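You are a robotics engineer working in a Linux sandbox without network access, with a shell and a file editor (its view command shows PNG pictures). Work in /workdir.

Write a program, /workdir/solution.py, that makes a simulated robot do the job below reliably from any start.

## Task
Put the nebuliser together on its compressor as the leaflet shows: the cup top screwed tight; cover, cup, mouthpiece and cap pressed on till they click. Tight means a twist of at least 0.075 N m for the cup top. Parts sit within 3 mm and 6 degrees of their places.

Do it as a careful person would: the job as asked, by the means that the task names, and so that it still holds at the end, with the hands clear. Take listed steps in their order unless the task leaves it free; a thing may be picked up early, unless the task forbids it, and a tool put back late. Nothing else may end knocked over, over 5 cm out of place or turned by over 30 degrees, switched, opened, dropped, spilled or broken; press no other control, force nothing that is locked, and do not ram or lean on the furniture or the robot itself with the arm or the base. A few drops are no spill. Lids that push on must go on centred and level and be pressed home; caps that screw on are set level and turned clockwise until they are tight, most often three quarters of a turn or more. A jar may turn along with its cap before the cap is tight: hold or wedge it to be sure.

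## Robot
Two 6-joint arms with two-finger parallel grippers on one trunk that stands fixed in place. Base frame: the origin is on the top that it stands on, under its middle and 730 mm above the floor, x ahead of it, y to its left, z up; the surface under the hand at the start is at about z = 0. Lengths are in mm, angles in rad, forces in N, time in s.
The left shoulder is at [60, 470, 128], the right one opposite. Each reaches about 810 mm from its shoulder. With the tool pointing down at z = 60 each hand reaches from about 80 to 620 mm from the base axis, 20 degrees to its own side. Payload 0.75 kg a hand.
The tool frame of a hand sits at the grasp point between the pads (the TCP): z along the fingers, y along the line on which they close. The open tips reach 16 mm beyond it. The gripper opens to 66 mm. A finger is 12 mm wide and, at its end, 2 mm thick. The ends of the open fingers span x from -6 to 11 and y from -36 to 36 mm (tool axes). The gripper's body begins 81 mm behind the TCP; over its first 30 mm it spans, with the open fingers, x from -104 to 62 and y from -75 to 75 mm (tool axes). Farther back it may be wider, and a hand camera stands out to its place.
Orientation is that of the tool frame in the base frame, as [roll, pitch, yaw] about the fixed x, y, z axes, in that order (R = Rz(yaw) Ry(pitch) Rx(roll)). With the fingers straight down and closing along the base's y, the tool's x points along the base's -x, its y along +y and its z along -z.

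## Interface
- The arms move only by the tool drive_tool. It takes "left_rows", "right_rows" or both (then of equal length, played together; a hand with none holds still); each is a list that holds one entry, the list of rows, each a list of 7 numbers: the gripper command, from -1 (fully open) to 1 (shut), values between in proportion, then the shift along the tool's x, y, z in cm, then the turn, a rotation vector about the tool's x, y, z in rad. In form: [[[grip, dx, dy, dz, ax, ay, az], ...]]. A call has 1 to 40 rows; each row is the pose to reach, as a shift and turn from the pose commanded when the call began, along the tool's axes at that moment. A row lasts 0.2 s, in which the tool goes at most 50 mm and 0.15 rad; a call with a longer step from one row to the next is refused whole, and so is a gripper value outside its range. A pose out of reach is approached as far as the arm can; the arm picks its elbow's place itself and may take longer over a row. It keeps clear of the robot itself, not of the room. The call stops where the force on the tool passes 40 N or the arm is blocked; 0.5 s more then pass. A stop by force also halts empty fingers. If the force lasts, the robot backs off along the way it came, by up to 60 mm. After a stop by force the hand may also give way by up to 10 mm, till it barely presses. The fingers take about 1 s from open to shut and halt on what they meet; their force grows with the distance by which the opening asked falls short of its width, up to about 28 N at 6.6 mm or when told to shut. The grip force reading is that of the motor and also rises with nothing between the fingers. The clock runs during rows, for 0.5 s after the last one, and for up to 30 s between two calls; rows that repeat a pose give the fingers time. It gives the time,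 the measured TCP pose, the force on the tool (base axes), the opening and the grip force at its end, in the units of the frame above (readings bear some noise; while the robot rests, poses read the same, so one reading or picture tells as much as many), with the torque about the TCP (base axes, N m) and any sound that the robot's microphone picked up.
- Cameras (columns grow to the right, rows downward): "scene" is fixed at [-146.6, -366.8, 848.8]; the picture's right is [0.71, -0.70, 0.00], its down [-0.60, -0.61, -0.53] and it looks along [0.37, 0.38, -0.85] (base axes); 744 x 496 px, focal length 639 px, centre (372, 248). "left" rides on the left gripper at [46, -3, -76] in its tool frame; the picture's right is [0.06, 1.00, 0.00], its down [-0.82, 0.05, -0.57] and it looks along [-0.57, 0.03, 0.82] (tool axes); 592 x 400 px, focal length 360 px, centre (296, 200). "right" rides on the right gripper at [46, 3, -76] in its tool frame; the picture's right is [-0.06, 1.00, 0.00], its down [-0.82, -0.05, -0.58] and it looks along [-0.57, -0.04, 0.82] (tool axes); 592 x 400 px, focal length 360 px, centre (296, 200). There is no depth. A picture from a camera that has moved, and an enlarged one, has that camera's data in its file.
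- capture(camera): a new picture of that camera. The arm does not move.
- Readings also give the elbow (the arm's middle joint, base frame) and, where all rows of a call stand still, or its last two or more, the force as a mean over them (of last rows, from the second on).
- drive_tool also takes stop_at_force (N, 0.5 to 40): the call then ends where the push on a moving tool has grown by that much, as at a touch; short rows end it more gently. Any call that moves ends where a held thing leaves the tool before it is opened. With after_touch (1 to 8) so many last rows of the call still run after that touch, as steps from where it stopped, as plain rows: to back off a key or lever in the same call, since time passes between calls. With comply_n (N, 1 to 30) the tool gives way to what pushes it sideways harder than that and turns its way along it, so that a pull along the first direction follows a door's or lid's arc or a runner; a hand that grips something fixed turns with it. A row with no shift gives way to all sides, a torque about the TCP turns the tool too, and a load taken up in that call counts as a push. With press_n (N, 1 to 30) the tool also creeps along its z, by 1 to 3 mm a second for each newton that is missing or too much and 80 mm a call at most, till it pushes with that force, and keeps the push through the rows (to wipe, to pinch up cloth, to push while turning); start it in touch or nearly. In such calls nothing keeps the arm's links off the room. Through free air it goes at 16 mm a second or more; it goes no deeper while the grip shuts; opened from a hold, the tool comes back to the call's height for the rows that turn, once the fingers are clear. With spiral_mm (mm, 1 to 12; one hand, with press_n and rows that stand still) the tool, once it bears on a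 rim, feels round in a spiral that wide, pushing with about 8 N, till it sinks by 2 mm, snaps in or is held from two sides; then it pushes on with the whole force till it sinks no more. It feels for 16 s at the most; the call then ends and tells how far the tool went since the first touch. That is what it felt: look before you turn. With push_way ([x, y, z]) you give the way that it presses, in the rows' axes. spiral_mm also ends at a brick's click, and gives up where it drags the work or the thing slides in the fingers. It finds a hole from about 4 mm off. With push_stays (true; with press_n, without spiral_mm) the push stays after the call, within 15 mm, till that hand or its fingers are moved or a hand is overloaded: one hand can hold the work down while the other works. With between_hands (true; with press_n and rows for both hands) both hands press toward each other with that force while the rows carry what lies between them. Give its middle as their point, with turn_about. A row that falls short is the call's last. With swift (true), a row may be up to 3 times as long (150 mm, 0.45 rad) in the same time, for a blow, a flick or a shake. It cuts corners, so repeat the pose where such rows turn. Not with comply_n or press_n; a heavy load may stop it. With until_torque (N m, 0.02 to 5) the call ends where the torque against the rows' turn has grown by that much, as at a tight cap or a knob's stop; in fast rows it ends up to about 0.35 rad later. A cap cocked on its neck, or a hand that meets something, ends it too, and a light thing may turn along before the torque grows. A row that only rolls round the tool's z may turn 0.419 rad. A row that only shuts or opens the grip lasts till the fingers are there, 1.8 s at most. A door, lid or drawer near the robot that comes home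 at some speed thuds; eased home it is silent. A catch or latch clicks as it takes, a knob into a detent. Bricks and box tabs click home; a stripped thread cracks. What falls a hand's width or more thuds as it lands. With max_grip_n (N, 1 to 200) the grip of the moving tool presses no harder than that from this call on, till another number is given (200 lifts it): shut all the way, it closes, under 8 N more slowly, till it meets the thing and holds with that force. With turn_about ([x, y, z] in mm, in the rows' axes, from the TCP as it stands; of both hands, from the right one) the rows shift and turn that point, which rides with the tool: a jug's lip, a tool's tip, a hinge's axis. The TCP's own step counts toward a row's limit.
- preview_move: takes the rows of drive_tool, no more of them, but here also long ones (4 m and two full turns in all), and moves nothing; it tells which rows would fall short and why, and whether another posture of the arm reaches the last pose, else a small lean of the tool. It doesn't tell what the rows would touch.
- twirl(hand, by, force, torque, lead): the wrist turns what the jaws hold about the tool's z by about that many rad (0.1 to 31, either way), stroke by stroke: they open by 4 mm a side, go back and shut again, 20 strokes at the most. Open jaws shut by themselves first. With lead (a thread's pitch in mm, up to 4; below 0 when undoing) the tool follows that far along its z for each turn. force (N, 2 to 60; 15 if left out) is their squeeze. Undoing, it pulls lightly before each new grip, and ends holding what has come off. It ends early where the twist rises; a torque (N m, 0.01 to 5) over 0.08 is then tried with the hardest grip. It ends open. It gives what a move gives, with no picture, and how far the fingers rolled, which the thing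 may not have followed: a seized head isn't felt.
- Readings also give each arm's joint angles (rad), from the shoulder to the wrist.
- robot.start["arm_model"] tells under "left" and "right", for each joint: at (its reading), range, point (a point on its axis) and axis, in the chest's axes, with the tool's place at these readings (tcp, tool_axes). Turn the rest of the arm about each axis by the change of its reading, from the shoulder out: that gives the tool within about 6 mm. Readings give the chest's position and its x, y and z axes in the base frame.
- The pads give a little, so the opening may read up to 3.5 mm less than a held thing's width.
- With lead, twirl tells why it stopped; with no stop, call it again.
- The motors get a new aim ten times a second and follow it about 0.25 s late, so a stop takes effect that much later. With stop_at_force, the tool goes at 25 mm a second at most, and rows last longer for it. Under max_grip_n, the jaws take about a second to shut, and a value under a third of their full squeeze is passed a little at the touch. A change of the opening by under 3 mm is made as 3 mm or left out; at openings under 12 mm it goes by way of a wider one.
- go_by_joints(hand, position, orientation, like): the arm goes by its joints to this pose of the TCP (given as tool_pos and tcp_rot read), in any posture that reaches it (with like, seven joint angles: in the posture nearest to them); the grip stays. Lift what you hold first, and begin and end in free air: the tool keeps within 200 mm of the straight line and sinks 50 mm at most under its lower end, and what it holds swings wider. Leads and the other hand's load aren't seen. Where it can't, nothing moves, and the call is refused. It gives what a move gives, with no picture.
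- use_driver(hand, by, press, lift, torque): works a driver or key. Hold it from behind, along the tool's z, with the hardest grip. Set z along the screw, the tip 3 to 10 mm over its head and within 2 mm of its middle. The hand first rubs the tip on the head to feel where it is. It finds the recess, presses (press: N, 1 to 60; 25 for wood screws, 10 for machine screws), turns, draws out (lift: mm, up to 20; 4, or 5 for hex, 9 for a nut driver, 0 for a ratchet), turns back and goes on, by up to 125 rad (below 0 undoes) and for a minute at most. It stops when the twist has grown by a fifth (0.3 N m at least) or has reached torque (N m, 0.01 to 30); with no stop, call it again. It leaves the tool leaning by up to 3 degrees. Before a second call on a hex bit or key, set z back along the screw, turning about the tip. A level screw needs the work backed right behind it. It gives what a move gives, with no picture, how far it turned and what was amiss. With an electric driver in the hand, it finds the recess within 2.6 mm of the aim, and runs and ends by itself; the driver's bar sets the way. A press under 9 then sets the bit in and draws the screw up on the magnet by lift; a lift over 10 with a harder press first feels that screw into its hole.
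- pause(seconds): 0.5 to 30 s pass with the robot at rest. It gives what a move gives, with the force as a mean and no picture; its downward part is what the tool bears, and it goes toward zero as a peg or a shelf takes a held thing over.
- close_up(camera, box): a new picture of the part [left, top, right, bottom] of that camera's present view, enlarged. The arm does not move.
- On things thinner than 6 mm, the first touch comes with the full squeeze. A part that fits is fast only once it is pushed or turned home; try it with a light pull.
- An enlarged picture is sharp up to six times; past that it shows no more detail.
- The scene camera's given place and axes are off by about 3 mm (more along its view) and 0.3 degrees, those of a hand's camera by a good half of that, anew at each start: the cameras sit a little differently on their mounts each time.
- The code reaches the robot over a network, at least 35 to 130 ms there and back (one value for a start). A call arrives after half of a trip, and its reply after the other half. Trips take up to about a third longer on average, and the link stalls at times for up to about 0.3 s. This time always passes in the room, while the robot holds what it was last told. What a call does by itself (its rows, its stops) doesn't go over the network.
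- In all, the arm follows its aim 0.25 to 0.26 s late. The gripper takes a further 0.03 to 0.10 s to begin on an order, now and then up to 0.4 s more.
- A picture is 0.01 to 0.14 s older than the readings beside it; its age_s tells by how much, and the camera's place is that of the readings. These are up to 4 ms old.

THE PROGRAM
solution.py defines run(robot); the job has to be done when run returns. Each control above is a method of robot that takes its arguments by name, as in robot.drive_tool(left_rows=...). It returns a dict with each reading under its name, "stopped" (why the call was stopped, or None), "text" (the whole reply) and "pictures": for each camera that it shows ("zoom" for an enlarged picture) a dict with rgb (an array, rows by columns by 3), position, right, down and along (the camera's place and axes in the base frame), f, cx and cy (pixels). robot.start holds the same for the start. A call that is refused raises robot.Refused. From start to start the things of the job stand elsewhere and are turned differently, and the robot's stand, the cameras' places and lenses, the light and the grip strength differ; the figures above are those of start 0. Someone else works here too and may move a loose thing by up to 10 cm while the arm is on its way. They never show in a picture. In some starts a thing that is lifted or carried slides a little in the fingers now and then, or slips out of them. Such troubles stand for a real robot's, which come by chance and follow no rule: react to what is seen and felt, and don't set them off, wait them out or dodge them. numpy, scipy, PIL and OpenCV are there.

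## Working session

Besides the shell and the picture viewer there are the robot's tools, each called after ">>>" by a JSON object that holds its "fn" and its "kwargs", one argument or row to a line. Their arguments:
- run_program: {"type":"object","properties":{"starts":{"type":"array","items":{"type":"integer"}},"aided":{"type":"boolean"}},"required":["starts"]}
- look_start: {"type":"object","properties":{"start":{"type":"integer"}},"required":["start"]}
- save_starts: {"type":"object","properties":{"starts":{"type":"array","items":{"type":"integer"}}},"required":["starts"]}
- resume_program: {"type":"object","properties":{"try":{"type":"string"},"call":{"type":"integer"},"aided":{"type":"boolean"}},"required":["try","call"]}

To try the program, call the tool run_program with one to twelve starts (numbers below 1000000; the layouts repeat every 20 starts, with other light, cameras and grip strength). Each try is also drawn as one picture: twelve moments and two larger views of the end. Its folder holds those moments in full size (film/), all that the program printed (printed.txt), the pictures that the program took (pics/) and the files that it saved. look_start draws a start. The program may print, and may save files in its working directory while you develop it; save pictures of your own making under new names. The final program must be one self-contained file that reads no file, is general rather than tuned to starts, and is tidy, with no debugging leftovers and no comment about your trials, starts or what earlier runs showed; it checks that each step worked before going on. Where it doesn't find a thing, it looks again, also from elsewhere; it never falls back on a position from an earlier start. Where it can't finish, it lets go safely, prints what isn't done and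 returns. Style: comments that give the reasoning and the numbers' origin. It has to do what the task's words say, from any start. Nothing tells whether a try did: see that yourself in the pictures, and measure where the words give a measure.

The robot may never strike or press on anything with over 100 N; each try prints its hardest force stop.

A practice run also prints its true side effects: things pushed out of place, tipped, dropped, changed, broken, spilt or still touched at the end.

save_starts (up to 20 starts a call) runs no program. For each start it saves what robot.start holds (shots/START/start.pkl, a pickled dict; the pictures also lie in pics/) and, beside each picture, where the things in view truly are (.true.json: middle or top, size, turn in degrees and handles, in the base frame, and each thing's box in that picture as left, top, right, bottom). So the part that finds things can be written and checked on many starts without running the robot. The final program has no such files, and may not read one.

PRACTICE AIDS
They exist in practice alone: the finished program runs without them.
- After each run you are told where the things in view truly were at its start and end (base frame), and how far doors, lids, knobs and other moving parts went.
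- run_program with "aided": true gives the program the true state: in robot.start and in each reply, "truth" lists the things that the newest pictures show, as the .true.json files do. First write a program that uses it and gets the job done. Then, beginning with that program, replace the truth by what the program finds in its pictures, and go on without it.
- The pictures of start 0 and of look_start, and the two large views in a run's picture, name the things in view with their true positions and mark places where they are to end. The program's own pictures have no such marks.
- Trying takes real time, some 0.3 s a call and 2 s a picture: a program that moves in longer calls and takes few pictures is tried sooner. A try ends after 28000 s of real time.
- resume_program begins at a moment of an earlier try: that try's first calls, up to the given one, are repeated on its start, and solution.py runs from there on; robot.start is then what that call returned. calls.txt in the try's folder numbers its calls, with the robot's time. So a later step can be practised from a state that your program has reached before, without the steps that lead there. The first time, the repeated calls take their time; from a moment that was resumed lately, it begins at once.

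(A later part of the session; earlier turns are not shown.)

```bash
cd /workdir && sed -n 1,420p solution.py | cut -c1-140
```

```text
"""Assemble the nebuliser on its compressor, in the order of the leaflet.

The arms are soft and their readings are off by degrees, while the fits leave
about a millimetre.  So the hand cameras do the measuring: wire models of the
things are fitted to the edges in the pictures.  Each arm first calibrates
itself on the compressor; then each part is found, picked up, measured in the
fingers, lined up over its seat, pushed or screwed home, and inspected.

Lengths are in mm, angles in rad, forces in N.  A pose is a 4 x 4 matrix.
"""
import re
from collections import Counter, namedtuple
from contextlib import suppress
from dataclasses import dataclass
from itertools import chain, dropwhile, groupby, product

import cv2
import numpy as np
from numpy.linalg import inv, norm
from scipy.optimize import least_squares
from scipy.spatial import ConvexHull
from scipy.spatial.transform import Rotation

DEG = np.pi / 180


class Trouble(Exception):
    """A step has not worked; the message says what was seen or felt."""


class Displaced(Trouble):
    """The compressor has to be found anew."""


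# ----------------------------------------------------------------- geometry

def pose(rotation=None, position=(0, 0, 0)):
    matrix = np.eye(4)
    if rotation is not None:
        matrix[:3, :3] = rotation
    matrix[:3, 3] = position
    return matrix


def shifted(x=0.0, y=0.0, z=0.0):
    return pose(position=(x, y, z))


def turned(x=0.0, y=0.0, z=0.0):
    """The pose that turns by the rotation vector (x, y, z)."""
    return pose(cv2.Rodrigues(np.array([x, y, z], float))[0])


def turn_of(matrix):
    return Rotation.from_matrix(matrix[:3, :3]).as_rotvec()


def heading_of(matrix):
    return np.arctan2(matrix[1, 0], matrix[0, 0])


def tilt_of(matrix):
    return np.arccos(np.clip(matrix[2, 2], -1, 1))


def wrapped(angle):
    return (angle + np.pi) % (2 * np.pi) - np.pi


def carried(matrix, points):
    return np.asarray(points, float) @ matrix[:3, :3].T + matrix[:3, 3]


def difference(goal, now):
    """The shift and the turn (base axes) that lead from now to goal."""
    return np.r_[goal[:3, 3] - now[:3, 3], turn_of(goal @ inv(now))]


def steps(reach, step):
    return np.arange(-reach, reach + step / 2, step)


# -------------------------------------------------------------- wire models

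def circle(radius, z, x=0.0, y=0.0):
    angles = np.linspace(0, 2 * np.pi, 48, endpoint=False)
    return np.c_[x + radius * np.cos(angles), y + radius * np.sin(angles), np.full(48, z)]


def lathed(*profile, x=0.0, y=0.0):
    """The corners of a round body with the given (radius, height) profile."""
    return np.vstack([circle(radius, z, x, y) for radius, z in profile])


class Shape:
    """Convex bodies and further visible rings, cut into short bits of edge.

    Each bit knows the normals of the two faces that meet in it, which tell
    whether it is an outline or a crease as seen from a given place.
    """

    BIT = 2.0                    # length of a bit
    CREASE = np.cos(25 * DEG)    # flatter folds only stand for a smooth surface

    def __init__(self, bodies, rings=(), above=-np.inf):
        self.solids = []         # each body's planes, and the centre and radius of a ball round it
        edges = []
        for corners in bodies:
            hull = ConvexHull(corners)
            centre = (hull.min_bound + hull.max_bound) / 2
            self.solids.append((np.unique(hull.equations.round(5), axis=0),
                                centre, norm(corners - centre, axis=1).max()))
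            normals = hull.equations[:, :3]
            for face, corner in product(range(len(normals)), range(3)):
                other = hull.neighbors[face, corner]
                if other > face and normals[face] @ normals[other] < 0.99999:
                    ends = hull.points[np.delete(hull.simplices[face], corner)]
                    edges.append((*ends, normals[face], normals[other]))
        for ring in rings:       # opposite normals: an outline from everywhere
            edges += [(a, b, (0, 0, 1), (0, 0, -1)) for a, b in zip(ring, np.roll(ring, 1, 0))]
        bits = []
        for a, b, one, other in edges:
            count = max(1, round(norm(b - a) / self.BIT))
            bits += [(a + (b - a) * (k + 0.5) / count, (b - a) / count, one, other)
                     for k in range(count)]
        self.bits = np.array([bit for bit in bits if bit[0][2] > above])

    @classmethod
    def joined(cls, *placed):
        """One shape out of several (shape, pose) pairs."""
        whole = cls([])
        whole.solids = [(planes @ inv(at), carried(at, centre), radius)
                        for shape, at in placed for planes, centre, radius in shape.solids]
        whole.bits = np.vstack([shape.bits @ at[:3, :3].T + np.outer([1, 0, 0, 0], at[:3, 3])
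                                for shape, at in placed])
        return whole

    def beyond(self, radius):
        """The same shape with only those edges that lie so far from its z axis."""
        outer = Shape.joined((self, np.eye(4)))
        outer.bits = self.bits[norm(self.bits[:, 0, :2], axis=1) > radius]
        return outer

    def hides(self, points, eye, margin=-0.08):
        """Which points lie behind the bodies, these grown by margin."""
        hidden = np.zeros(len(points), bool)
        rays = (points - eye) / norm(points - eye, axis=1)[:, None]
        for planes, centre, radius in self.solids:
            near = ~hidden & (norm(np.cross(rays, centre - eye), axis=1) < radius + 2 * abs(margin))
            start = points[near] @ planes[:, :3].T + planes[:, 3] - margin
            slope = planes[:, :3] @ eye + planes[:, 3] - margin - start
            crossing = -start / np.where(slope == 0, 1e-9, slope)
            enters = crossing.max(1, where=slope < 0, initial=0)
            leaves = crossing.min(1, where=slope >= 0, initial=1)
            hidden[near] = enters < leaves
        return hidden

    def edges(self, eye):
        """The middles and spans of the bits that show from eye."""
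        middle, span, one, other = self.bits.transpose(1, 0, 2)
        front_one = ((eye - middle) * one).sum(1) > 0
        front_other = ((eye - middle) * other).sum(1) > 0
        shows = (front_one != front_other) | (front_one & ((one * other).sum(1) < self.CREASE))
        shows[shows] = ~self.hides(middle[shows], eye)
        return middle[shows], span[shows]


# ---------------------------------------------------------------- the things
# All dimensions are measured on enlarged pictures.  A thing's frame has its
# origin in the middle of its foot, with z up.  The compressor's x runs from
# the filter socket toward the air outlet; its labelled front faces -y.

SOCKET = dict(x=-44.8, y=4.9)
OUTLET = dict(x=39.9, y=0.0)
DECK = 80.0          # height of the compressor's top
SPIGOT = 98.0        # height of the air outlet's tip
CORNER = (63.6, 43.6)    # centre of a rounded corner of the housing
TRAY = 4.0           # height of a tray's floor
TRAY_RIM = 14.0
WIDE = 66.0          # the gripper's full opening


def housing():
    """168 x 128 mm, with corners of radius 20.4 and a top edge of radius 5."""
    quarter = np.linspace(0, np.pi / 2, 9)
    profile = [(20.4, 20.0)] + [(15.4 + 5 * np.cos(a), DECK - 5 + 5 * np.sin(a)) for a in quarter]
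    return np.array([(sx * (CORNER[0] + r * np.cos(a)), sy * (CORNER[1] + r * np.sin(a)), z)
                     for (r, z), a, sx, sy in product(profile, quarter, (-1, 1), (-1, 1))])


def spout():
    """The mouthpiece's spout: three ovals on a line along -y, 29 mm over its foot."""
    across, up, _ = circle(1.0, 0.0).T
    ovals = (10, 8.8, 7.5), (40, 12.5, 8), (58, 13, 7.3)
    return np.vstack([np.c_[half_width * across, np.full(len(up), -out), 29 + half_height * up]
                      for out, half_width, half_height in ovals])


COMPRESSOR = Shape([housing(),
                    lathed((14, 80), (14, 90.8), (12.8, 92), **SOCKET),
                    lathed((13, 80), (13, 84), **OUTLET),
                    lathed((6, 84), (6, 96.5), (4.5, 98), **OUTLET)],
                   rings=[circle(10, 92, **SOCKET)], above=30)

# The finger on the tool's +y side with the gripper shut: blade and knuckle.
FINGER = np.array([[(x, y, 16) for x in (-2.5, 7.5) for y in (0, 2)]
                   + [(x, y, -38) for x in (-22, 19) for y in (4.5, 24)],
                   [(x, y, -43) for x in (-24, 25) for y in (5, 26)]
                   + [(x, y, -62) for x in (-30, 35) for y in (6, 26)]], float)


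def fingers(gap):
    return Shape([(body + (0, gap / 2, 0)) * (1, side, 1) for body in FINGER for side in (1, -1)])


# The last 20 mm of that finger, more exactly, with the gripper wide open.
BLADE = np.array([(x, y, 16) for x in (-1.8, 8.1) for y in (32.7, 34.7)]
                 + [(x, y, -4) for x in (-8.3, 12.2) for y in (34.4, 42.7)])
FINGERTIPS = Shape([BLADE, BLADE * (1, -1, 1)], above=-3)


@dataclass(eq=False)
class Part:
    """A part of the nebuliser: how it looks, how it is held, and where it goes."""

    name: str
    shape: Shape
    colour: str
    height: float
    radius: float         # at its widest
    grip_height: float    # where the fingertips take it
    grip_width: float
    seat: np.ndarray      # its place in the compressor's frame
    meets: float          # this far over the seat its foot meets its counterpart
    fit: str              # "loose", "click" or "screw"
    press_gap: float = 0.0    # opened so far, the fingertips can bear on its top
    push: float = 20.0        # the most to push it with while held: fingers slide from 20 N on
    round: bool = True

    @property
    def opening(self):
        return min(WIDE, self.grip_width + 18)


FILTER = Part(
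    "air filter", Shape([lathed((8.5, 0), (9.5, 1), (9.5, 21), (8.5, 22))]),
    "white", 22, 9.5, 16, 19, shifted(**SOCKET, z=80), 12, "loose")
COVER = Part(
    "filter cover", Shape([lathed((16.9, 0), (17, 26), (16, 27))]),
    "blue", 27, 17, 15, 34, shifted(**SOCKET, z=80), 12, "click", 14)
CUP = Part(
    "cup", Shape([lathed((11, 0), (11, 17)), lathed((11, 17), (21, 24), (21, 56))],
                 rings=[circle(18.5, 56)] + [circle(21, mark) for mark in (30, 35, 40)]),
    "clear", 56, 21, 42, 42, shifted(**OUTLET, z=84), 14, "click", 37.5)
BAFFLE = Part(
    "baffle", Shape([lathed((9.5, 0), (9.5, 24), (6, 27)), lathed((6, 27), (6, 48.5), (4.5, 50))]),
    "teal", 50, 9.5, 40, 12, shifted(**OUTLET, z=109), 21, "loose")
CUP_TOP = Part(
    "cup top", Shape([lathed((24.4, 0), (24.5, 15), (11, 26)),
                      lathed((11, 26), (11, 44.8), (9.8, 46))], rings=[circle(8, 46)]),
    "blue", 46, 24.5, 7, 49, shifted(**OUTLET, z=128), 12, "screw")
MOUTHPIECE = Part(
    "mouthpiece", Shape([lathed((14, 0), (14, 40)), lathed((11, 40), (11, 49), (10, 50)), spout()],
                        rings=[circle(8, 50)]),
    "white", 50, 14, 45, 22, shifted(**OUTLET, z=156), 18, "click", 16,
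    push=31, round=False)     # sliding fingers come to bear on its shoulder
CAP = Part(
    "valve cap", Shape([lathed((14, 0), (14, 14), (13, 15))]),
    "orange", 15, 14, 7, 28, shifted(**OUTLET, z=196), 10, "click", 13)

LEAFLET_ORDER = (FILTER, COVER, CUP, BAFFLE, CUP_TOP, MOUTHPIECE, CAP)
# What is laid out on either side, the parts that are easiest to tell first.
TRAYS = {"left": (COVER, BAFFLE, CUP, FILTER), "right": (CUP_TOP, CAP, MOUTHPIECE)}


class Progress:
    """How far the job has got; both hands share this."""

    def __init__(self):
        self.fitted = {}         # the parts that are on the compressor, with their poses on it
        self.fast = set()        # those that have clicked, are tight, or need neither
        self.home = set()        # those that are known to sit exactly in their places
        self.seating = None      # the part that was last set on

    def confirm(self, part):
        self.fitted[part] = part.seat
        self.fast.add(part)
        self.home.add(part)

    def doubt(self, part):
        self.fast.discard(part)
        self.home.discard(part)

    def hear(self, text):
        """A click may come late, even as the fingers open."""
        if self.seating and self.seating.fit == "click" and re.search("heard:.*(snap|click)", text):
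            self.fast.add(self.seating)

    def shape(self, but=None):
        """The compressor with what is on it; parts not yet home only hide edges."""
        placed = {part: (part.shape, at) for part, at in self.fitted.items() if part is not but}
        bare = COMPRESSOR, np.eye(4)
        shape = Shape.joined(bare, *[placed[part] for part in placed if part in self.home])
        shape.solids = Shape.joined(bare, *placed.values()).solids
        return shape

# -------------------------------------------------------------------- vision

class View:
    """A picture, the pose of its camera, and what stands in its way.

    screens are (shape, pose) pairs; edges behind them are not looked for.
    """

    def __init__(self, picture, camera, screens=()):
        self.camera, self.screens = camera, list(screens)
        self.f = picture["f"]
        self.centre = np.array([picture["cx"], picture["cy"]]) - 0.5    # as array indices
        self.image = cv2.GaussianBlur(picture["rgb"].astype(np.float32), (0, 0), 0.8)
        self.size = np.array(self.image.shape[1::-1])
        # Most of a picture is plain, so the median step in it is its grain.
        self.grain = np.median(norm(self.image[::4, 2:] - self.image[::4, :-2], axis=2)) + 0.5

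    def pixels(self, points):
        local = (points - self.camera[:3, 3]) @ self.camera[:3, :3]
        return self.centre + self.f * local[..., :2] / np.maximum(local[..., 2:], 1.0)

    def scale(self, point):
        """Pixels per mm near a point."""
        return self.f / max((point - self.camera[:3, 3]) @ self.camera[:3, 2], 30.0)

    def shows(self, points):
        pixels = self.pixels(points)
        free = ((pixels > 3) & (pixels < self.size - 4)).all(1)
        for shape, at in self.screens:
            free &= ~shape.hides(carried(inv(at), points),
                                 carried(inv(at), self.camera[:3, 3]), margin=1.0)
        return free

    def edges(self, shape, at):
        """The bits of a shape at that pose which show, in the shape's frame."""
        middle, span = shape.edges(carried(inv(at), self.camera[:3, 3]))
        free = self.shows(carried(at, middle))
        return middle[free], span[free]

    def across(self, at, middle, span):
        """The bits' unit normals and lengths in the picture."""
        along = (self.pixels(carried(at, middle + span / 2))
                 - self.pixels(carried(at, middle - span / 2)))
        length = norm(along, axis=1) + 1e-9
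        return along[:, ::-1] * (1, -1) / length[:, None], length

    def directions(self, blur):
        """The direction of the edges near each pixel, as a doubled angle.

        Edges well above the grain all count alike, whatever the light.
        """
        smooth = cv2.GaussianBlur(self.image, (0, 0), max(blur / 2, 0.3))
        dx, dy = (cv2.Sobel(smooth, -1, k, 1 - k, scale=0.25) for k in (1, 0))
        xx, yy, xy = (dx * dx).sum(2), (dy * dy).sum(2), (dx * dy).sum(2)
        faint = (6 + 2 * self.grain) / max(blur / 2, 1)
        field = np.dstack([xx - yy, 2 * xy]) / (xx + yy + faint ** 2)[..., None]
        return cv2.GaussianBlur(field.astype(np.float32), (0, 0), blur / 2)

    def nearest_edges(self, pixels, normals, reach):
        """How far along each normal the likeliest edge lies, and if there is one."""
        offsets = steps(np.ceil(reach) + 2, 0.5)
        line = pixels[:, None] + normals[:, None] * offsets[:, None]
        sideways = (normals[:, ::-1] * (1, -1))[:, None]
        colours = sum(sampled(self.image, line + k * sideways) for k in (-2, 0, 2)) / 3
        rise = norm(colours[:, 4:] - colours[:, :-4], axis=2)
        before, here, after = rise[:, :-2], rise[:, 1:-1], rise[:, 2:]
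        offsets = offsets[3:-3]
        peak = (here >= before) & (here > after) & (here > 2 + 1.8 * self.grain)
        merit = peak * np.sqrt(here) * np.exp(-(offsets / reach) ** 2)
        best = np.arange(len(pixels)), merit.argmax(1)
        bend = np.minimum(before[best] - 2 * here[best] + after[best], -1e-6)
        between = np.clip(0.25 * (before[best] - after[best]) / bend, -0.5, 0.5)
        return offsets[best[1]] + between, peak[best]

    def coloured(self, colour):
        """How much each pixel has a part's colour, from 0 to 1.

        The dyed parts are far more saturated than the bluish table, and the
        white ones are brighter than the table and the trays.
        """
        red, green, blue = (self.image + 4).transpose(2, 0, 1)
        if colour == "blue":
            degree = np.minimum((1 - red / blue - 0.33) / 0.15, (1 - green / blue - 0.18) / 0.1)
        elif colour == "teal":
            degree = np.minimum((1 - red / green - 0.3) / 0.1, (green / blue - 0.82) / 0.08)
        elif colour == "orange":
            degree = (1 - blue / red - 0.3) / 0.15
        else:
            darkest, lightest = self.image.min(2) + 4, self.image.max(2) + 4
            degree = (darkest / lightest - 0.62) / 0.1
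            if colour == "white":
                around = cv2.medianBlur(np.minimum(darkest, 255).astype(np.uint8), 101)
                degree = np.minimum(degree, (darkest / (around + 1.0) - 1.05) / 0.2)
        return np.clip(degree, 0, 1).astype(np.float32)


def sampled(image, pixels):
    pixels = pixels.astype(np.float32)
    return cv2.remap(image, pixels[..., 0], pixels[..., 1], cv2.INTER_LINEAR,
                     borderMode=cv2.BORDER_REPLICATE)


def scan(view, field, shape, guess, poses):
    """How well the shape's edges lie on the picture's, for poses near guess."""
    middle, span = view.edges(shape, guess)
    if len(middle) < 15:
        return np.zeros(len(poses))
    thin = slice(None, None, 1 + len(middle) // 200)
    middle, span = middle[thin], span[thin]
    normals, length = view.across(guess, middle, span)
    wanted = np.c_[normals[:, 0] ** 2 - normals[:, 1] ** 2, 2 * normals.prod(1)]
    points = middle @ poses[:, :3, :3].transpose(0, 2, 1) + poses[:, None, :3, 3]
    return (sampled(field, view.pixels(points)) * wanted).sum(2) @ length / length.sum()
```

```bash
cd /workdir && sed -n 420,900p solution.py
```

```text
# support is the share of the model's edges that were found in the picture:
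# most of them for a true fit, and up to about half for a chance one.
Fit = namedtuple("Fit", "pose support")


def fit(view, shape, guess, reach, expected, slack):
    """Pull a shape's edges onto those in the view, from up to reach mm away.

    slack says how far the pose may lie from the expected one: standard
    deviations of a shift along, then a turn about, the shape's own axes.
    """
    at, support = guess, 0.0
    firmness = np.diag(1 / np.square(slack))
    for window in np.r_[np.geomspace(reach, 0.35, 6), 0.35]:
        middle, span = view.edges(shape, at)
        if len(middle) < 10:
            return Fit(at, 0.0)
        points = carried(at, middle)
        scale = view.scale(points.mean(0))
        pixels = view.pixels(points)
        normals, length = view.across(at, middle, span)
        share = np.minimum(length / scale / Shape.BIT, 1)      # a bit seen end on counts little
        if share.sum() < 8:
            return Fit(at, 0.0)
        width = max(window * scale, 1.5)
        miss, found = view.nearest_edges(pixels, normals, width)
        # How a bit moves across itself in the picture when the shape shifts or turns.
        pull = np.stack([((view.pixels(points + 0.01 * axis) - pixels) * normals).sum(1)
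                         for axis in at[:3, :3].T], 1) / 0.01
        slope = np.c_[pull, np.cross(middle, pull)]
        # An edge is known to 0.7 px, the model's dimensions to 0.15 mm.
        weight = found * share / (0.7 ** 2 + (0.15 * scale) ** 2)
        back = difference(inv(at) @ expected, np.eye(4))
        move = np.zeros(6)
        for _ in range(5):       # reweighting: stray edges lose their vote
            vote = slope.T * weight / (1 + (3 * (miss - slope @ move) / width) ** 2)
            move = np.linalg.solve(vote @ slope + firmness, vote @ miss + firmness @ back)
        support = share[found & (abs(miss - slope @ move) < 0.7 * width)].sum() / share.sum()
        at = at @ shifted(*move[:3]) @ turned(*move[3:])
    return Fit(at, support)


def best_spin(view, field, part, at, most):
    """The pose turned about its axis to suit the spout, which has little say in a fit.

    It is left as it is where the spout would be hidden, or no turn is better than
    chance, which matches up to 0.4 of the edges.
    """
    spout = part.shape.beyond(part.radius + 3)
    if len(view.edges(spout, at)[0]) < 18:
        return at
    spins = np.array([at @ turned(z=angle) for angle in steps(most, 1.2 * DEG)])
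    matches = np.array([scan(view, field, spout, spun, spun[None])[0] for spun in spins])
    best = np.argmax(matches * np.sqrt([len(view.edges(spout, spun)[0]) for spun in spins]))
    return spins[best] if matches[best] > 0.4 else at


def bright_oblongs(view):
    """Rough poses of things like the compressor's top, the likeliest first.

    They are sought in a plan of the table; the camera may be off by 6 degrees.
    """
    cell = 4.0
    x, y = np.meshgrid(250 + steps(320, cell), steps(360, cell))
    plan = np.dstack([x, y, np.full(x.shape, DECK - 2)])
    known = view.shows(plan.reshape(-1, 3)).reshape(x.shape).astype(np.uint8)
    light = np.log(sampled(view.image.min(2), view.pixels(plan)) + 20)
    # Every clear step in brightness counts alike.  Summed over an area, the
    # convergence of these steps tells how much of its border leads up to it.
    rise = np.array(np.gradient(cv2.GaussianBlur(light, (0, 0), 1.0)))
    rise *= cv2.erode(known, np.ones((5, 5))) / (norm(rise, axis=0) + 0.08)
    inflow = -np.gradient(rise[0], axis=0) - np.gradient(rise[1], axis=1)
    around = np.dstack(np.meshgrid(steps(104, cell), steps(104, cell)))
    headings = np.arange(0, 180, 4) * DEG
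    merit = []
    for heading in headings:
        out = norm(np.maximum(abs(around @ turned(z=heading)[:2, :2]) - CORNER, 0), axis=2)
        merit.append(cv2.filter2D(inflow, -1, 1.0 * (out < 20), borderType=cv2.BORDER_CONSTANT))
    merit = np.array(merit)
    for _ in range(5):
        turn, row, column = np.unravel_index(merit.argmax(), merit.shape)
        merit[:, norm(plan - plan[row, column], axis=2) < 40] = -np.inf
        yield shifted(*plan[row, column, :2]) @ turned(z=headings[turn])


def find_compressor(view, shape, expected=None):
    """The Fit of the compressor with what is on it, or None."""
    best, slack = Fit(None, 0.6), [30, 30, 30, 0.1, 0.1, 0.1]
    for oblong in chain([] if expected is None else [expected], bright_oblongs(view)):
        # Without socket and outlet in view, the two ends look alike.
        if view.shows(carried(oblong, [(-43, 0, DECK), (43, 0, DECK)])).all():
            guesses = [oblong, oblong @ turned(z=np.pi)]
        else:
            guesses = [oblong] if oblong is expected else []
        for guess in guesses:
            rough = fit(view, shape, guess, 10, guess, slack)
            best = max(best, fit(view, shape, rough.pose, 5, guess, slack),
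                       key=lambda found: found.support)
        if best.support > 0.75:
            break
    return None if best.pose is None else best


def likeness(view, tint, part, at):
    """From 0 to 1: at this pose the part's colour fills its outline, and ends there."""
    eye = carried(inv(at), view.camera[:3, 3])
    middle = part.shape.bits[:, 0].mean(0)
    across = np.linalg.svd((eye - middle)[None])[2][1:]
    plane = middle + np.array(list(product(steps(50, 3), repeat=2))) @ across
    behind = eye + 2 * (plane - eye)
    behind = behind[view.shows(carried(at, plane))]
    inside, near, far = (part.shape.hides(behind, eye, margin) for margin in (-0.5, 2, 7))
    if not inside.any() or not (far & ~near).any():
        return 0.0
    tints = sampled(tint, view.pixels(carried(at, behind))[None])[0]
    return tints[inside].mean() - (part.colour != "clear") * tints[far & ~near].mean()


def find_part(view, part, around, reach):
    """The likeliest Fit of a part that stands within reach mm of a point, or None."""
    step, tile = 2.5, 40.0
    scale = view.scale(np.r_[around[:2], TRAY])
    field = view.directions(max(2.0, step * scale))
    tint = view.coloured(part.colour)
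    haze = cv2.GaussianBlur(tint, (0, 0), 0.6 * part.radius * scale)
    grid = np.array([shifted(x, y) for x, y in product(steps(tile / 2, step), repeat=2)])
    spins = [turned(z=heading * DEG) for heading in ([0] if part.round else range(0, 360, 8))]
    trials = []
    for x, y in product(steps(tile * round(reach / tile), tile), repeat=2):
        places = shifted(around[0] + x, around[1] + y, TRAY) @ grid
        middles = places[:, :3, 3] + (0, 0, part.height / 2)
        places = places[view.shows(middles) & (sampled(haze, view.pixels(middles)[None])[0] > 0.15)]
        for spin in spins if len(places) else []:
            merit = scan(view, field, part.shape, places.mean(0) @ spin, places @ spin)
            trials.append((merit.max(), places[merit.argmax()] @ spin))
    trials.sort(key=lambda trial: -trial[0])
    for merit, guess in trials[:8]:
        found = fit(view, part.shape, guess, step, guess, [5, 5, 1, 0.003, 0.003, 0.1])
        if merit > 0.2 and found.support > 0.55 and likeness(view, tint, part, found.pose) > 0.2:
            return found
    return None


# ------------------------------------------------------------------ the arms

TIPS = np.array([3.0, 0.0, 15.0])    # between the fingertips, in the tool's frame
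# Torque per rad of lag, shoulder to wrist, in N mm, from how the joints give under a push.
STIFFNESS = np.array([43, 265, 227, 10, 37, 10]) * 1e3
# From shoulder to wrist, for fine work and for passing by; a straight arm has 606 mm.
EASY_STRETCH, FULL_STRETCH = 575, 598


def hand_at(tips, heading, lean):
    """The tool's pose with the fingers pointing down, leaning toward heading.

    They close level and across the heading; the camera looks along it.
    """
    down = pose(np.diag([-1.0, 1.0, -1.0]))
    return shifted(*tips) @ turned(z=heading) @ down @ turned(y=-lean) @ shifted(*-TIPS)


def raised(tool, height):
    """The tool's pose, lifted if need be till the fingertips are at that height."""
    return shifted(z=max(0.0, height - carried(tool, TIPS)[2])) @ tool


def camera_of(picture):
    axes = np.array([picture["right"], picture["down"], picture["along"]]).T
    return pose(Rotation.from_matrix(axes).as_matrix(), picture["position"])


class Arm:
    """One arm.  Poses passed in and out are true ones, as far as calibrated.

    self.errors holds what calibrate() finds: six joint offsets, the bending
    of three links under their weight, and the camera's shift and turn.
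    """

    def __init__(self, robot, side):
        self.robot, self.side = robot, side
        model = robot.start["arm_model"][side]
        chest = pose(np.transpose(robot.start["chest axes"]), robot.start["chest position"])
        self.joints = [k for k, (low, high) in enumerate(model["range"]) if high > low]
        self.axes = np.array(model["axis"])[self.joints] @ chest[:3, :3].T
        self.pivots = carried(chest, model["point"])[self.joints]
        self.rest = np.array(model["at"])[self.joints]
        self.limits = np.array(model["range"])[self.joints].T
        tool_axes = Rotation.from_matrix(np.transpose(model["tool_axes"])).as_matrix()
        self.rest_tool = chest @ pose(tool_axes, model["tcp"])
        self.shoulder = self.pivots[1]
        self.wrist = carried(inv(self.rest_tool), self.pivots[4])     # in the tool's frame
        self.errors = np.zeros(15)
        self.opening = WIDE
        self.play = np.zeros(6)      # where each joint is in its friction band, -1 to 1
        self.read(robot.start)
        # The commanded pose, from which rows count; a stop leaves it in doubt.
        self.aim, self.aim_known = self.reading, False
        # Where the fingertips show tells how the camera truly sits on its mount.
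        picture = robot.start["pictures"][side]
        self.mount = inv(self.reading) @ camera_of(picture)
        tips = fit(View(picture, self.mount), FINGERTIPS, np.eye(4), 5, np.eye(4),
                   [2, 2, 2, 1e-4, 1e-4, 1e-4])
        if tips.support > 0.45:
            self.mount = inv(tips.pose) @ self.mount

    # kinematics

    def chain(self, angles):
        """The tool's pose at these joint angles, and the Jacobian."""
        link, axes, pivots = np.eye(4), [], []
        for axis, pivot, angle in zip(self.axes, self.pivots, angles - self.rest):
            axes.append(link[:3, :3] @ axis)
            pivots.append(carried(link, pivot))
            link = link @ shifted(*pivot) @ turned(*axis * angle) @ shifted(*-pivot)
        tool = link @ self.rest_tool
        return tool, np.c_[np.cross(axes, tool[:3, 3] - pivots), axes].T

    def unchain(self, goal, angles):
        """The joint angles near those given that bring the tool to goal."""
        for _ in range(40):
            tool, jacobian = self.chain(angles)
            change = np.linalg.lstsq(jacobian, difference(goal, tool), rcond=None)[0]
            angles = angles + change / max(1, abs(change).max() / 0.4)
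            if abs(change).max() < 1e-6:
                return angles
        raise Trouble(f"a pose is out of the {self.side} arm's reach")

    def misreading(self, angles, errors):
        """By how much the true joint angles exceed those read."""
        lever = -self.chain(angles)[1][2]      # of a weight at the tool, about each joint
        upper, fore, hand = errors[6:9]
        return errors[:6] + lever * [0, upper / 400, fore / 300, hand / 200, hand / 200, 0]

    def true_tool(self, angles, errors):
        return self.chain(angles + self.misreading(angles, errors))[0]

    def true_mount(self, errors):
        return shifted(*errors[9:12]) @ self.mount @ turned(*errors[12:])

    @property
    def tool(self):
        return self.true_tool(self.angles, self.errors)

    def stretch(self, goal):
        """How far the wrist is from the shoulder with the tool at goal."""
        return norm(carried(goal, self.wrist) - self.shoulder)

    def bearing(self, point):
        """The heading from the shoulder to a point."""
        return np.arctan2(point[1] - self.shoulder[1], point[0] - self.shoulder[0])

    def solve(self, goal, near=None):
        """The readings at which the tool is truly at goal, elbow up."""
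        if near is None:
            swing = self.bearing(carried(goal, self.wrist)) - self.bearing(self.pivots[4])
            near = self.rest.copy()
            near[0] += swing * self.axes[0, 2]
            near[5] += heading_of(inv(self.chain(near)[0]) @ goal) * self.roll_sense
            angles = wrapped(self.unchain(goal, near))
        else:
            angles = self.unchain(goal, near)
        rough = angles - self.misreading(angles, self.errors)
        return angles - self.misreading(rough, self.errors)

    @property
    def roll_sense(self):
        """1 if the last joint counts up as the tool turns about its z, else -1."""
        return np.sign(self.axes[5] @ self.rest_tool[:3, 2])

    def reaches(self, goal, stretch=EASY_STRETCH):
        """Whether goal is well away from joint limits, a straight arm and a straight wrist."""
        if not 170 < self.stretch(goal) < stretch:
            return False
        try:
            angles = self.solve(goal)
        except Trouble:
            return False
        low, high = self.limits
        return angles[4] > 0.45 and (angles > low + 0.12).all() and (angles < high - 0.12).all()

    # moving

    def read(self, reply):
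        """Take over this arm's readings from a reply of the robot."""
        turn = Rotation.from_euler("xyz", reply[f"{self.side}_tcp_rot"]).as_matrix()
        self.reading = pose(turn, reply[f"{self.side}_tool_pos"])
        # The pose is given more finely than the angles are.
        self.angles = self.unchain(self.reading,
                                   np.array(reply[f"{self.side}_joint angles"])[self.joints])
        self.gap = reply[f"{self.side}_finger_gap"]
        self.force = np.array(reply[f"{self.side}_force"])
        # Against a clockwise roll; only the last joint's small friction shows in this one.
        self.torque = -turn[:, 2] @ reply[f"{self.side}_wrist_torque"]

    def drive(self, aims, **options):
        """Command these poses, one a row; tells why the call stopped, if it did."""
        rows = []
        for aim in aims:
            change = inv(self.aim) @ aim
            rows.append([1 - 2 * self.opening / WIDE, *change[:3, 3] / 10, *turn_of(change)])
        reply = self.robot.drive_tool(**{f"{self.side}_rows": [np.array(rows).tolist()]}, **options)
        self.read(reply)
        stopped = reply["stopped"]
        if "out of reach" in reply["text"]:
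            stopped = f"the {self.side} arm fell short of a pose"
        # An overload after the last row is not reported, but the push is gone.
        if not stopped and self.reading[2, 3] - aims[-1][2, 3] > 25 and self.force[2] < 8:
            stopped = "the hand gave way under an overload"
        self.aim = self.reading if stopped else aims[-1]
        self.aim_known &= not stopped
        return stopped

    def grip(self, opening, **options):
        self.opening = float(np.clip(opening, 0, WIDE))
        self.drive([self.aim] * 3, **options)

    def sag_and_band(self, angles):
        """The middle and half width of the band by which each joint trails its aim.

        Measured by moving the joints to and fro; at the shoulder both grow
        with the lever of the arm's weight.
        """
        out = norm((carried(self.chain(angles)[0], self.wrist) - self.shoulder)[:2])
        return (np.array([0, 4 - 0.05 * out, -8, 0, -1, 0]) / 1000,
                np.array([0, 0.027 * out, 6.5, 0, 0, 0]) / 1000)

    def go_by_joints(self, goal):
        """A rough move through free air, after which the commanded pose is known."""
        like = np.zeros(7)
        like[self.joints] = self.solve(goal)
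        aim = self.chain(like[self.joints])[0]
        self.read(self.robot.go_by_joints(
            hand=self.side, position=aim[:3, 3].tolist(), like=like.tolist(),
            orientation=Rotation.from_matrix(aim[:3, :3]).as_euler("xyz").tolist()))
        self.aim, self.aim_known = aim, True

    def follow(self, path, keep_push=False, **options):
        """Go through these joint angles, a row each, leading the joints by their lag."""
        aims, before = [], self.angles
        lead = self.unchain(self.aim, before) - before
        for angles in path:
            sag, band = self.sag_and_band(angles)
            play = np.clip(self.play + (angles - before) / 0.002, -1, 1)
            lead += ((play - self.play) * band if keep_push
                     else np.clip(sag + play * band - lead, -0.015, 0.015))
            aims.append(self.chain(angles + lead)[0])
            before, self.play = angles, play
        for first in range(0, len(aims), 20):      # 20 rows stay under half a turn
            stopped = self.drive(aims[first:first + 20], **options)
            if stopped:
                return stopped
        return None

    def travel(self, goal, pace=30.0):
        """Go to goal in a straight line, to within a few mm, pace mm a row.

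        The hand turns as the joints would, which keeps them within their limits.
        """
        start, end = self.angles, self.solve(goal)
        marks = [self.chain(angles)[0] for angles in np.linspace(start, end, 9)]
        here, there = marks[0][:3, 3], marks[-1][:3, 3]
        turning = 8 * max(norm(turn_of(inv(one) @ other)) for one, other in zip(marks, marks[1:]))
        # Easing in and out makes the longest row half as long again as the mean.
        count = int(1.5 * max(norm(there - here) / pace, turning / 0.12)) + 2
        path = []
        for share in np.r_[1:count + 1, count] / count:
            eased = share * share * (3 - 2 * share)
            angles = start + (end - start) * eased
            path.append(self.unchain(pose(self.chain(angles)[0][:3, :3],
                                          here + (there - here) * eased), angles))
        stopped = self.follow(path)
        if stopped:
            raise Trouble(stopped)
        # Sag and friction account for 6 mm; over twice that, something is amiss.
        if self.aim_known and norm(difference(goal, self.tool)[:3]) > 14:
            self.aim, self.aim_known = self.reading, False
            raise Trouble(f"the {self.side} hand has not got to where it was sent")

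    def nudge(self, goal, push=0.0):
        """Shift the aim by what is missing to a nearby goal, and press push N harder down.

        Shoulder and elbow turn back only with a jerk, across their friction
        band, so the other joints stand in for them where little is missing.
        """
        start = self.angles
        band = self.sag_and_band(start)[1]
        jacobian = self.chain(start)[1]
        # A degree of tilt is about as bad as a millimetre aside, a jerk half as bad.
        weighted = jacobian * np.c_[[1, 1, 0.5, 50, 50, 50]]
        wanted = weighted @ (self.solve(goal, start) - start)
        missing = min((np.linalg.lstsq(weighted * [1, *used, 1, 1, 1], wanted, rcond=None)[0]
                       for used in product((1, 0), repeat=2)),
                      key=lambda turns: norm(weighted @ turns - wanted)
                      + (turns * self.play < -1e-6) @ np.array([0, 0.55, 0.35, 0, 0, 0]))
        way = np.where(abs(missing) > 0.0015, np.sign(missing), self.play)
        change = missing + (way - self.play) * band - push * jacobian[2] / STIFFNESS
        aimed = self.unchain(self.aim, start)
        count = 1 + int(abs(missing).max() / 0.02)
        self.play = way
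        return self.drive([self.chain(aimed + change - missing * k / count)[0]
                           for k in range(count - 1, -1, -1)])

    def settle(self, goal):
        """Come down to goal, with the fingertips to within about a millimetre.

        Only part of what is missing is made good each time, to average out jitter.
        """
        if carried(self.tool, TIPS)[2] - carried(goal, TIPS)[2] > 8:
            self.travel(shifted(z=5) @ goal, 12)
        for _ in range(6):
            missing = carried(goal, TIPS) - carried(self.tool, TIPS)
            if norm(missing[:2]) < 1 and abs(missing[2]) < 1:
                break
            self.nudge(shifted(*-0.3 * missing) @ goal)

    # seeing

    def look(self, around=None):
        """A view from the hand's camera, enlarged on some points if they are given."""
        camera = self.tool @ self.true_mount(self.errors)
        if around is None:
            picture = self.robot.capture(camera=self.side)["pictures"][self.side]
        else:
            whole = View(self.robot.start["pictures"][self.side], camera)
            pixels = np.clip(whole.pixels(around), 0, whole.size)
            # Enlarging more than four times only spreads the edges' grain.
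            half = whole.size / 2 * np.clip((np.ptp(pixels, axis=0) / whole.size).max(), 0.25, 1)
            middle = np.clip((pixels.min(0) + pixels.max(0)) / 2, half, whole.size - half)
            box = [int(round(edge)) for edge in (*middle - half, *middle + half)]
            picture = self.robot.close_up(camera=self.side, box=box)["pictures"]["zoom"]
        return View(picture, camera, [(fingers(self.gap), self.tool)])

    def calibrate(self, sightings):
        """Fit self.errors to (angles, compressor's pose in the camera's frame) pairs.

        The compressor stands level on the table.  Returned are its pose and
        each sighting's misfit, in standard deviations.
        """
        # The likely sizes of the errors, after the robot's description.
        likely = np.r_[[1.5 * DEG] * 3, [3 * DEG] * 3, [0.5 * DEG] * 3, [0.5] * 3, [0.2 * DEG] * 3]
        deck = shifted(z=DECK)

        def standing(values):
            return shifted(*values[15:17]) @ turned(z=values[17])

        def misfits(values):
            errors = values[:15] * likely
            misses = [difference(self.true_tool(angles, errors) @ self.true_mount(errors)
                                 @ seen @ deck, standing(values) @ deck)
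                      / np.repeat([0.3, 0.15 * DEG], 3) for angles, seen in sightings]
            return np.r_[np.ravel(misses), values[:15]]

        angles, seen = sightings[-1]
        guess = self.chain(angles)[0] @ self.mount @ seen
        most = np.r_[[3.5] * 15, [np.inf] * 3]
        best = least_squares(misfits, np.r_[np.zeros(15), guess[:2, 3], heading_of(guess)],
                             bounds=(-most, most), loss="soft_l1", f_scale=2.0, x_scale="jac")
        self.errors = best.x[:15] * likely
        return standing(best.x), abs(best.fun[:-15]).reshape(-1, 6).max(1)
# ----------------------------------------------------------- handling things

# Points on the hand's outside, in the tool's frame: the face and the back of
# the gripper's body, the camera, and the outer corners of the shut fingers.
BODY = np.array([(x, y, z) for x in np.linspace(-104, 62, 9) for y in steps(75, 18.75)
                 for z in (-81, -111)]
                + [(x, y, z) for x, z in ((40, -68), (75, -85)) for y in steps(25, 12.5)])
KNUCKLES = np.vstack([np.linspace((tip, 2 * side, 16), (root, 26 * side, -45), 7)
                      for tip, root in ((-2, -24), (3, 0), (8, 25)) for side in (-1, 1)])
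Stance = namedtuple("Stance", "heading lean")
ASIDES = np.array(sorted(range(-180, 180, 10), key=abs)) * DEG      # from the arm's own bearing


class Hand(Arm):
    """An arm together with what it has seen, in its own calibrated frame.

    The two arms' frames differ by a centimetre or so, so each measures for itself.
    """

    def __init__(self, robot, side, progress):
```

```bash
cd /workdir && sed -n 900,1250p solution.py
```

```text
    def __init__(self, robot, side, progress):
        self.progress, self.fitted = progress, progress.fitted
        super().__init__(robot, side)
        self.outward = np.sign(self.shoulder[1])
        self.inward = -self.outward * 90 * DEG       # the heading toward the other arm
        self.home = hand_at((230, 340 * self.outward, 240), self.inward, 0)
        self.loose = {}              # part: where it last stood
        self.compressor = None       # its pose, as calibrated
        # What is held, its pose in the tool's frame, and where it was taken from.
        self.part = self.hold = self.origin = None

    def read(self, reply):
        super().read(reply)
        self.progress.hear(reply["text"])

    # room to move

    def clearance(self, goal, but=None):
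        """How far the hand at goal stays from everything but a part that it opens for."""
        # Upright cylinders (x, y, radius, top): first the trunk and its foot.
        posts = [(0, 0, 25, 900), (0, 0, 55, 70)]
        standing = {part: at for part, at in self.loose.items() if part is not but}
        back = 290.0
        if self.compressor is not None:
            posts += [(*carried(self.compressor, (x, y, 0))[:2], 45, DECK + 5)
                      for x, y in product((-45, 0, 45), (-25, 25))]
            standing.update({part: self.compressor @ at for part, at in self.fitted.items()
                             if part is not but})
            back = self.compressor[0, 3] + 140
        for part, at in standing.items():
            posts.append((*at[:2, 3], part.radius, at[2, 3] + part.height))
            if not part.round:   # two more for its spout
                posts += [(x, y, 15, z) for x, y, z in carried(at, [(0, -25, 37), (0, -47, 37)])]
        spread = np.sign(KNUCKLES) * (0, (but.opening if but else WIDE) / 2, 0)
        points = carried(goal, np.r_[BODY, KNUCKLES + spread])
        gaps = [np.maximum(norm(points[:, :2] - (x, y), axis=1) - radius, points[:, 2] - top).min()
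                for x, y, radius, top in posts]
        # The leaflet stands behind all the rest and leans back by 20 degrees.
        back = max([back] + [at[0, 3] + 60 for at in self.loose.values()])
        gaps.append((back + 0.36 * points[:, 2] - points[:, 0]).min())
        return min(*gaps, points[:len(BODY), 2].min() - TRAY_RIM)

    def safe_height(self, hanging=None):
        """The fingertips' height at which they, and a part in them, pass over everything."""
        hanging = hanging or self.part
        tops = [at[2, 3] + part.height for part, at in self.fitted.items()]
        return max([SPIGOT, *tops]) + (hanging.grip_height if hanging else 0) + 22

    def move_over(self, goal, opening=WIDE):
        """Rise to a safe height, cross over and come down at goal; empty fingers open so far."""
        height = self.safe_height()
        if carried(self.tool, TIPS)[2] < height - 5:
            self.travel(raised(self.tool, height))
        if not self.part:
            self.opening = opening
        if not self.aim_known:
            self.go_by_joints(shifted(z=15) @ self.tool)      # it sags by about that much
        self.travel(raised(goal, height))
        if carried(goal, TIPS)[2] < height:
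            self.travel(goal)

    def viewpoint(self, point, height, heading, lean):
        """A free pose that high over a point from which it shows between the fingers, or None."""
        height = max(height, self.safe_height() - point[2])
        for more, aside in product(np.arange(0, 45, 7) * DEG, np.array([0, -15, 15]) * DEG):
            way = np.array([np.cos(heading + aside), np.sin(heading + aside), 0])
            # The camera looks just past the fingertips at 23 degrees to the tool's axis.
            slant = min(lean + more + 23 * DEG, 50 * DEG)
            tips = point + height * ((0, 0, 1) - way * np.tan(slant))
            goal = hand_at(tips, heading + aside, lean + more)
            if lean + more < 42 * DEG and self.reaches(goal) and self.clearance(goal) > 15:
                return goal
        return None

    # the compressor

    def seek_compressor(self):
        """Look over the table between the arms, from its middle outward."""
        for y, x in product((-50, -130, 40), (250, 170, 340, 100, 420)):
            goal = self.viewpoint(np.array([x, y, DECK]), 170, self.inward, 0)
            if goal is not None:
                self.move_over(goal)
                view = self.view()
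                found = find_compressor(view, self.progress.shape())
                if found:
                    self.compressor = found.pose
                    return view
        raise Trouble("the compressor is not to be seen")

    def get_bearings(self):
        """Calibrate the arm by looking at the compressor from several sides."""
        view = self.seek_compressor()
        sightings = [(self.angles, inv(view.camera) @ self.compressor)]
        self.compressor, misfits = self.calibrate(sightings)
        for aside, lean, height in ((0, 0, 110), (-45, 0, 110), (-35, 28, 85), (0, 32, 70),
                                    (35, 28, 85), (45, 0, 110)):
            middle = carried(self.compressor, (0, 0, DECK))
            goal = self.viewpoint(middle, height, self.bearing(middle) + aside * DEG, lean * DEG)
            if goal is None:
                continue
            self.move_over(goal)
            view = self.view()
            found = find_compressor(view, self.progress.shape(), self.compressor)
            if found:
                sightings.append((self.angles, inv(view.camera) @ found.pose))
                self.compressor, misfits = self.calibrate(sightings)
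            if misfits.max() > 30:       # 9 mm: it has been moved, so only the newest view counts
                del sightings[:-1]
                self.compressor, misfits = self.calibrate(sightings)
        if misfits.max() > 5:            # one sighting may be a poor one
            del sightings[misfits.argmax()]
            self.compressor, misfits = self.calibrate(sightings)
        if len(sightings) < 4 or misfits.max() > 12:
            raise Displaced("the views of the compressor do not agree")

    def view(self):
        """The camera's whole view, in which a held part hides what lies behind it."""
        view = self.look()
        if self.part:
            view.screens.append((self.part.shape, self.tool @ self.hold))
        return view

    def seat_of(self, part):
        """Check that the compressor is in its place, and refine a part's seat by that look."""
        view = self.view()
        shape, known = self.progress.shape(), self.compressor
        # One flat view tells the distance worse than the calibration does, so it gets
        # little slack.  If much slack makes a clearly better fit, the compressor has moved.
        found = fit(view, shape, known, 4, known, [0.15, 0.15, 0.15, 3e-4, 3e-4, 2e-3])
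        free = fit(view, shape, known, 8, known, [5, 5, 0.15, 3e-4, 3e-4, 0.05])
        seat = found.pose @ part.seat
        strayed, apart = (norm(difference(at @ part.seat, seat)[:3]) for at in (known, free.pose))
        elsewhere = apart > 1 and free.support > found.support + 0.12
        if found.support < 0.4 or strayed > 2.5 or elsewhere:
            raise Displaced("the compressor is no longer where it was")
        return seat

    # picking up

    def awaited(self):
        """The parts that should still stand on this hand's side."""
        return [part for part in TRAYS[self.side] if part not in self.fitted]

    def spot(self, parts, around, reach):
        """Look for loose parts from here; returns the poses of those that show.

        Each part that is known hides its place, or the cup's stem could pass for the filter.
        """
        view, seen = self.view(), {}
        view.screens.append((self.progress.shape(), self.compressor))
        view.screens += [(part.shape, at) for part, at in self.loose.items() if part not in parts]
        for part in parts:
            found = find_part(view, part, around, reach)
            if found:
                seen[part] = found.pose
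                view.screens.append((part.shape, found.pose))
        return seen

    def seek(self, part):
        """Look over this side of the table for the part, and for those that may be in the way.

        A find counts once two views agree on its place, which they do not for
        a drawing on the leaflet.
        """
        views = []
        for x, y in ((250, 230), (190, 190), (320, 270), (140, 270), (350, 170),
                     (250, 330), (250, 130), (100, 170), (370, 350), (120, 350)):
            missing = [other for other in self.awaited() if other not in self.loose]
            point = np.array([x, y * self.outward, 0.0])
            goal = self.viewpoint(point, 230, self.inward, -12 * DEG)
            if missing and goal is not None:
                self.move_over(goal)
                seen = self.spot(missing, point, 200)
                for earlier, (other, at) in product(views, seen.items()):
                    if other in earlier and norm(difference(at, earlier[other])[:2]) < 4:
                        self.loose[other] = at
                views.append(seen)
        if part not in self.loose:
            raise Trouble(f"the {part.name} is not to be seen")

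    def grasp(self, part, at, stance):
        """The tool's pose when it holds the part at that pose."""
        return hand_at(carried(at, (0, 0, part.grip_height)), *stance)

    def usable(self, part, at, stance, room, stretch=EASY_STRETCH):
        """Whether the hand can come down to hold the part there, with so much room to spare."""
        low = self.grasp(part, at, stance)
        high = raised(low, self.safe_height(part))
        return (self.clearance(low, but=part) > room
                and self.reaches(low) and self.reaches(high, stretch))

    def placings(self, part):
        """The stances in which the hand can set the part in its seat, the best first."""
        seat = self.compressor @ part.seat
        # With less than 12 degrees of lean the camera would see little of a held part's foot.
        options = sorted(product(np.arange(12, 50, 4) * DEG, ASIDES),
                         key=lambda option: option[0] + 0.2 * abs(option[1]))
        for fussy, (lean, aside) in product((True, False), options):
            stance = Stance(self.bearing(seat[:3, 3]) + aside, lean)
            # A spout is hidden by a finger if it points half aside, by its part if it points back.
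            spout_aside = abs(wrapped(heading_of(seat) - 90 * DEG - stance.heading)) / DEG
            in_view = part.round or spout_aside < 15 or 62 < spout_aside < 150
            if (in_view or not fussy) and self.usable(part, seat, stance, 3,
                                                      EASY_STRETCH if fussy else FULL_STRETCH):
                yield stance

    def plan(self, part):
        """A stance to pick the part up in, and the one in which it then gets to its seat."""
        stands, seat = self.loose[part], self.compressor @ part.seat
        for placing in self.placings(part):
            for heading in (self.bearing(stands[:3, 3]) + ASIDES if part.round
                            else [placing.heading + heading_of(stands) - heading_of(seat)]):
                if self.usable(part, stands, Stance(heading, placing.lean), 6):
                    return Stance(heading, placing.lean), placing
        self.loose.clear()       # something may have been mistaken, so look again next time
        raise Trouble(f"the {self.side} hand has no way to bring the {part.name} to its seat")

    def measure(self, part, expected, reach, slack, others=(), spin=18 * DEG):
        """The part's Fit in an enlarged view, within reach mm of the expected pose or others.

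        A spout is sought as far as spin to either side.
        """
        corners = carried(expected, part.shape.bits[:, 0])
        middle = corners.mean(0)
        view = self.look(middle + (corners - middle) * (1.1 + reach / part.radius))
        view.screens.append((self.progress.shape(but=part), self.compressor))
        field = view.directions(reach / 6 * view.scale(middle))
        grid = np.array([shifted(*shift) for shift in product(steps(reach, reach / 6), repeat=3)])
        strayed = norm(grid[:, :3, 3] @ expected[:3, :3] / slack[:3], axis=1)
        best = Fit(expected, 0.0)
        for guess in (expected, *others):
            merit = scan(view, field, part.shape, guess, grid @ guess) - 0.01 * strayed
            found = fit(view, part.shape, grid[merit.argmax()] @ guess, 1.5, guess, slack)
            if found.support > best.support + 0.04:
                best = found
            if best.support > 0.85:
                break
        if not part.round:
            spun = best_spin(view, field, part, best.pose, spin)
            best = fit(view, part.shape, spun, 1.0, spun, slack)
        return best

    def approach(self, part):
        """Bring the open fingers round the part; returns the two stances of its plan."""
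        above = part.height - part.grip_height
        clear = TRAY + max(other.height for other in self.awaited()) + 10     # of all loose parts
        for _ in range(5):       # it may be moved while the hand is on its way
            if part not in self.loose:
                self.seek(part)
            picking, placing = self.plan(part)
            before = self.loose[part]
            # Stand back along the camera's line of sight for a closer look.
            hovering = self.grasp(part, before, picking) @ shifted(24, 0, -above - 35)
            self.move_over(raised(hovering, clear))
            stands = self.spot([part], before[:3, 3], 40).get(part)
            if stands is not None and norm(difference(stands, before)[:3]) < 6:
                self.loose[part] = stands
                if abs(difference(stands, before)[5]) > 10 * DEG:
                    continue     # it is turned otherwise than it seemed from afar
                goal = self.grasp(part, stands, picking)
                self.opening = part.opening
                self.travel(raised(goal, clear))
                self.settle(goal)
                found = self.measure(part, stands, 3, [2, 2, 1, 0.003, 0.003, 0.05])
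                if found.support > 0.5:
                    self.loose[part] = found.pose
                    self.settle(self.grasp(part, found.pose, picking))
                    return picking, placing
            self.loose.clear()   # whoever moved it may have moved its neighbours too
        raise Trouble(f"the {part.name} does not stay where it was seen")

    def take_hold(self, part, at):
        """Shut the fingers on the part at that pose, and check their gap against its width."""
        for _ in range(2):
            self.grip(part.grip_width + 5)       # in two stages, so as to meet it slowly
            self.grip(0, max_grip_n=200)
            width = self.gap + 1.5               # the pads give by 1.5 mm
            if abs(width - part.grip_width) < 3:
                self.part, self.hold = part, inv(self.tool) @ at
                return
            self.grip(part.opening)
            if width < part.grip_width:
                break
            self.settle(shifted(z=2) @ self.tool)      # the tips have caught a wider piece below
        raise Trouble(f"the fingers closed to {width:.0f} mm on the {part.name}")

    def pick(self, part):
        """Lift the part off its tray."""
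        picking, placing = self.approach(part)
        self.origin = self.loose.pop(part)
        if part.round:           # its frame is chosen so that the hand ends up as planned
            turn = heading_of(self.compressor @ part.seat) - placing.heading + picking.heading
            self.origin = self.origin @ turned(z=turn - heading_of(self.origin))
        self.take_hold(part, self.origin)
        self.travel(shifted(z=25) @ self.tool, 8)      # slowly: some parts stand on pegs

    def check_hold(self):
        """Measure how the part sits in the fingers now; it may have slid or swung in them."""
        part, expected = self.part, self.tool @ self.hold
        if self.gap < part.grip_width - 8:
            raise Trouble(f"the {part.name} has slipped out of the fingers")
        pads = self.tool @ shifted(*TIPS)
        swung = [pads @ turned(y=angle * DEG) @ inv(pads) @ expected
                 for angle in (6, -6, 12, -12, 18, -18, 25, -25)]
        found = self.measure(part, expected, 6, [1, 1, 0.7, 0.02, 0.02, 0.02], swung)
        if found.support < 0.5:
            raise Trouble(f"the {part.name} does not show in the fingers as it should")
        self.hold = inv(self.tool) @ found.pose

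    def follow_spout(self):
        """Note how far a part with a spout has rolled between the fingers under a push.

        Returns the move of the tool that makes up for it.
        """
        if not self.part or self.part.round:
            return np.eye(4)
        before, expected = self.hold, self.tool @ self.hold
        found = self.measure(self.part, expected, 5, [1, 1, 1.5, 0.03, 0.03, 0.03])
        rolled = heading_of(inv(expected) @ found.pose)
        if found.support > 0.6:      # it rolls by a degree or so at a time; more is a false fit
            self.hold = before @ turned(z=np.clip(rolled, -1.5 * DEG, 1.5 * DEG))
        return before @ inv(self.hold)

    # putting together

    def offset(self, seat):
        """Where the held part's foot is, in its seat's frame."""
        return (inv(seat) @ self.tool @ self.hold)[:3, 3]

    def holding_at(self, seat, height):
        """The tool's pose that has the held part so high over the seat."""
        return seat @ shifted(z=height) @ inv(self.hold)

    def line_up(self):
        """Bring the held part just over its counterpart; returns its seat."""
        part = self.part
        over = self.holding_at(self.compressor @ part.seat, part.meets + 22)
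        # A hand that leans looks out over the compressor, unless it stands back.
        back = -160 * over[:2, 2] * (over[2, 2] > -np.cos(15 * DEG))
        self.move_over(shifted(*back) @ over)
        seat = self.seat_of(part)
        if back.any():
            self.travel(over)
        self.nudge(self.holding_at(seat, part.meets + 14))
        self.check_hold()
        if not self.reaches(self.holding_at(seat, part.meets + 14), FULL_STRETCH):
            raise Trouble(f"the {part.name} has swung too far in the fingers")
        self.nudge(self.holding_at(seat, part.meets + 9))
        return seat

    def lower(self, seat):
```

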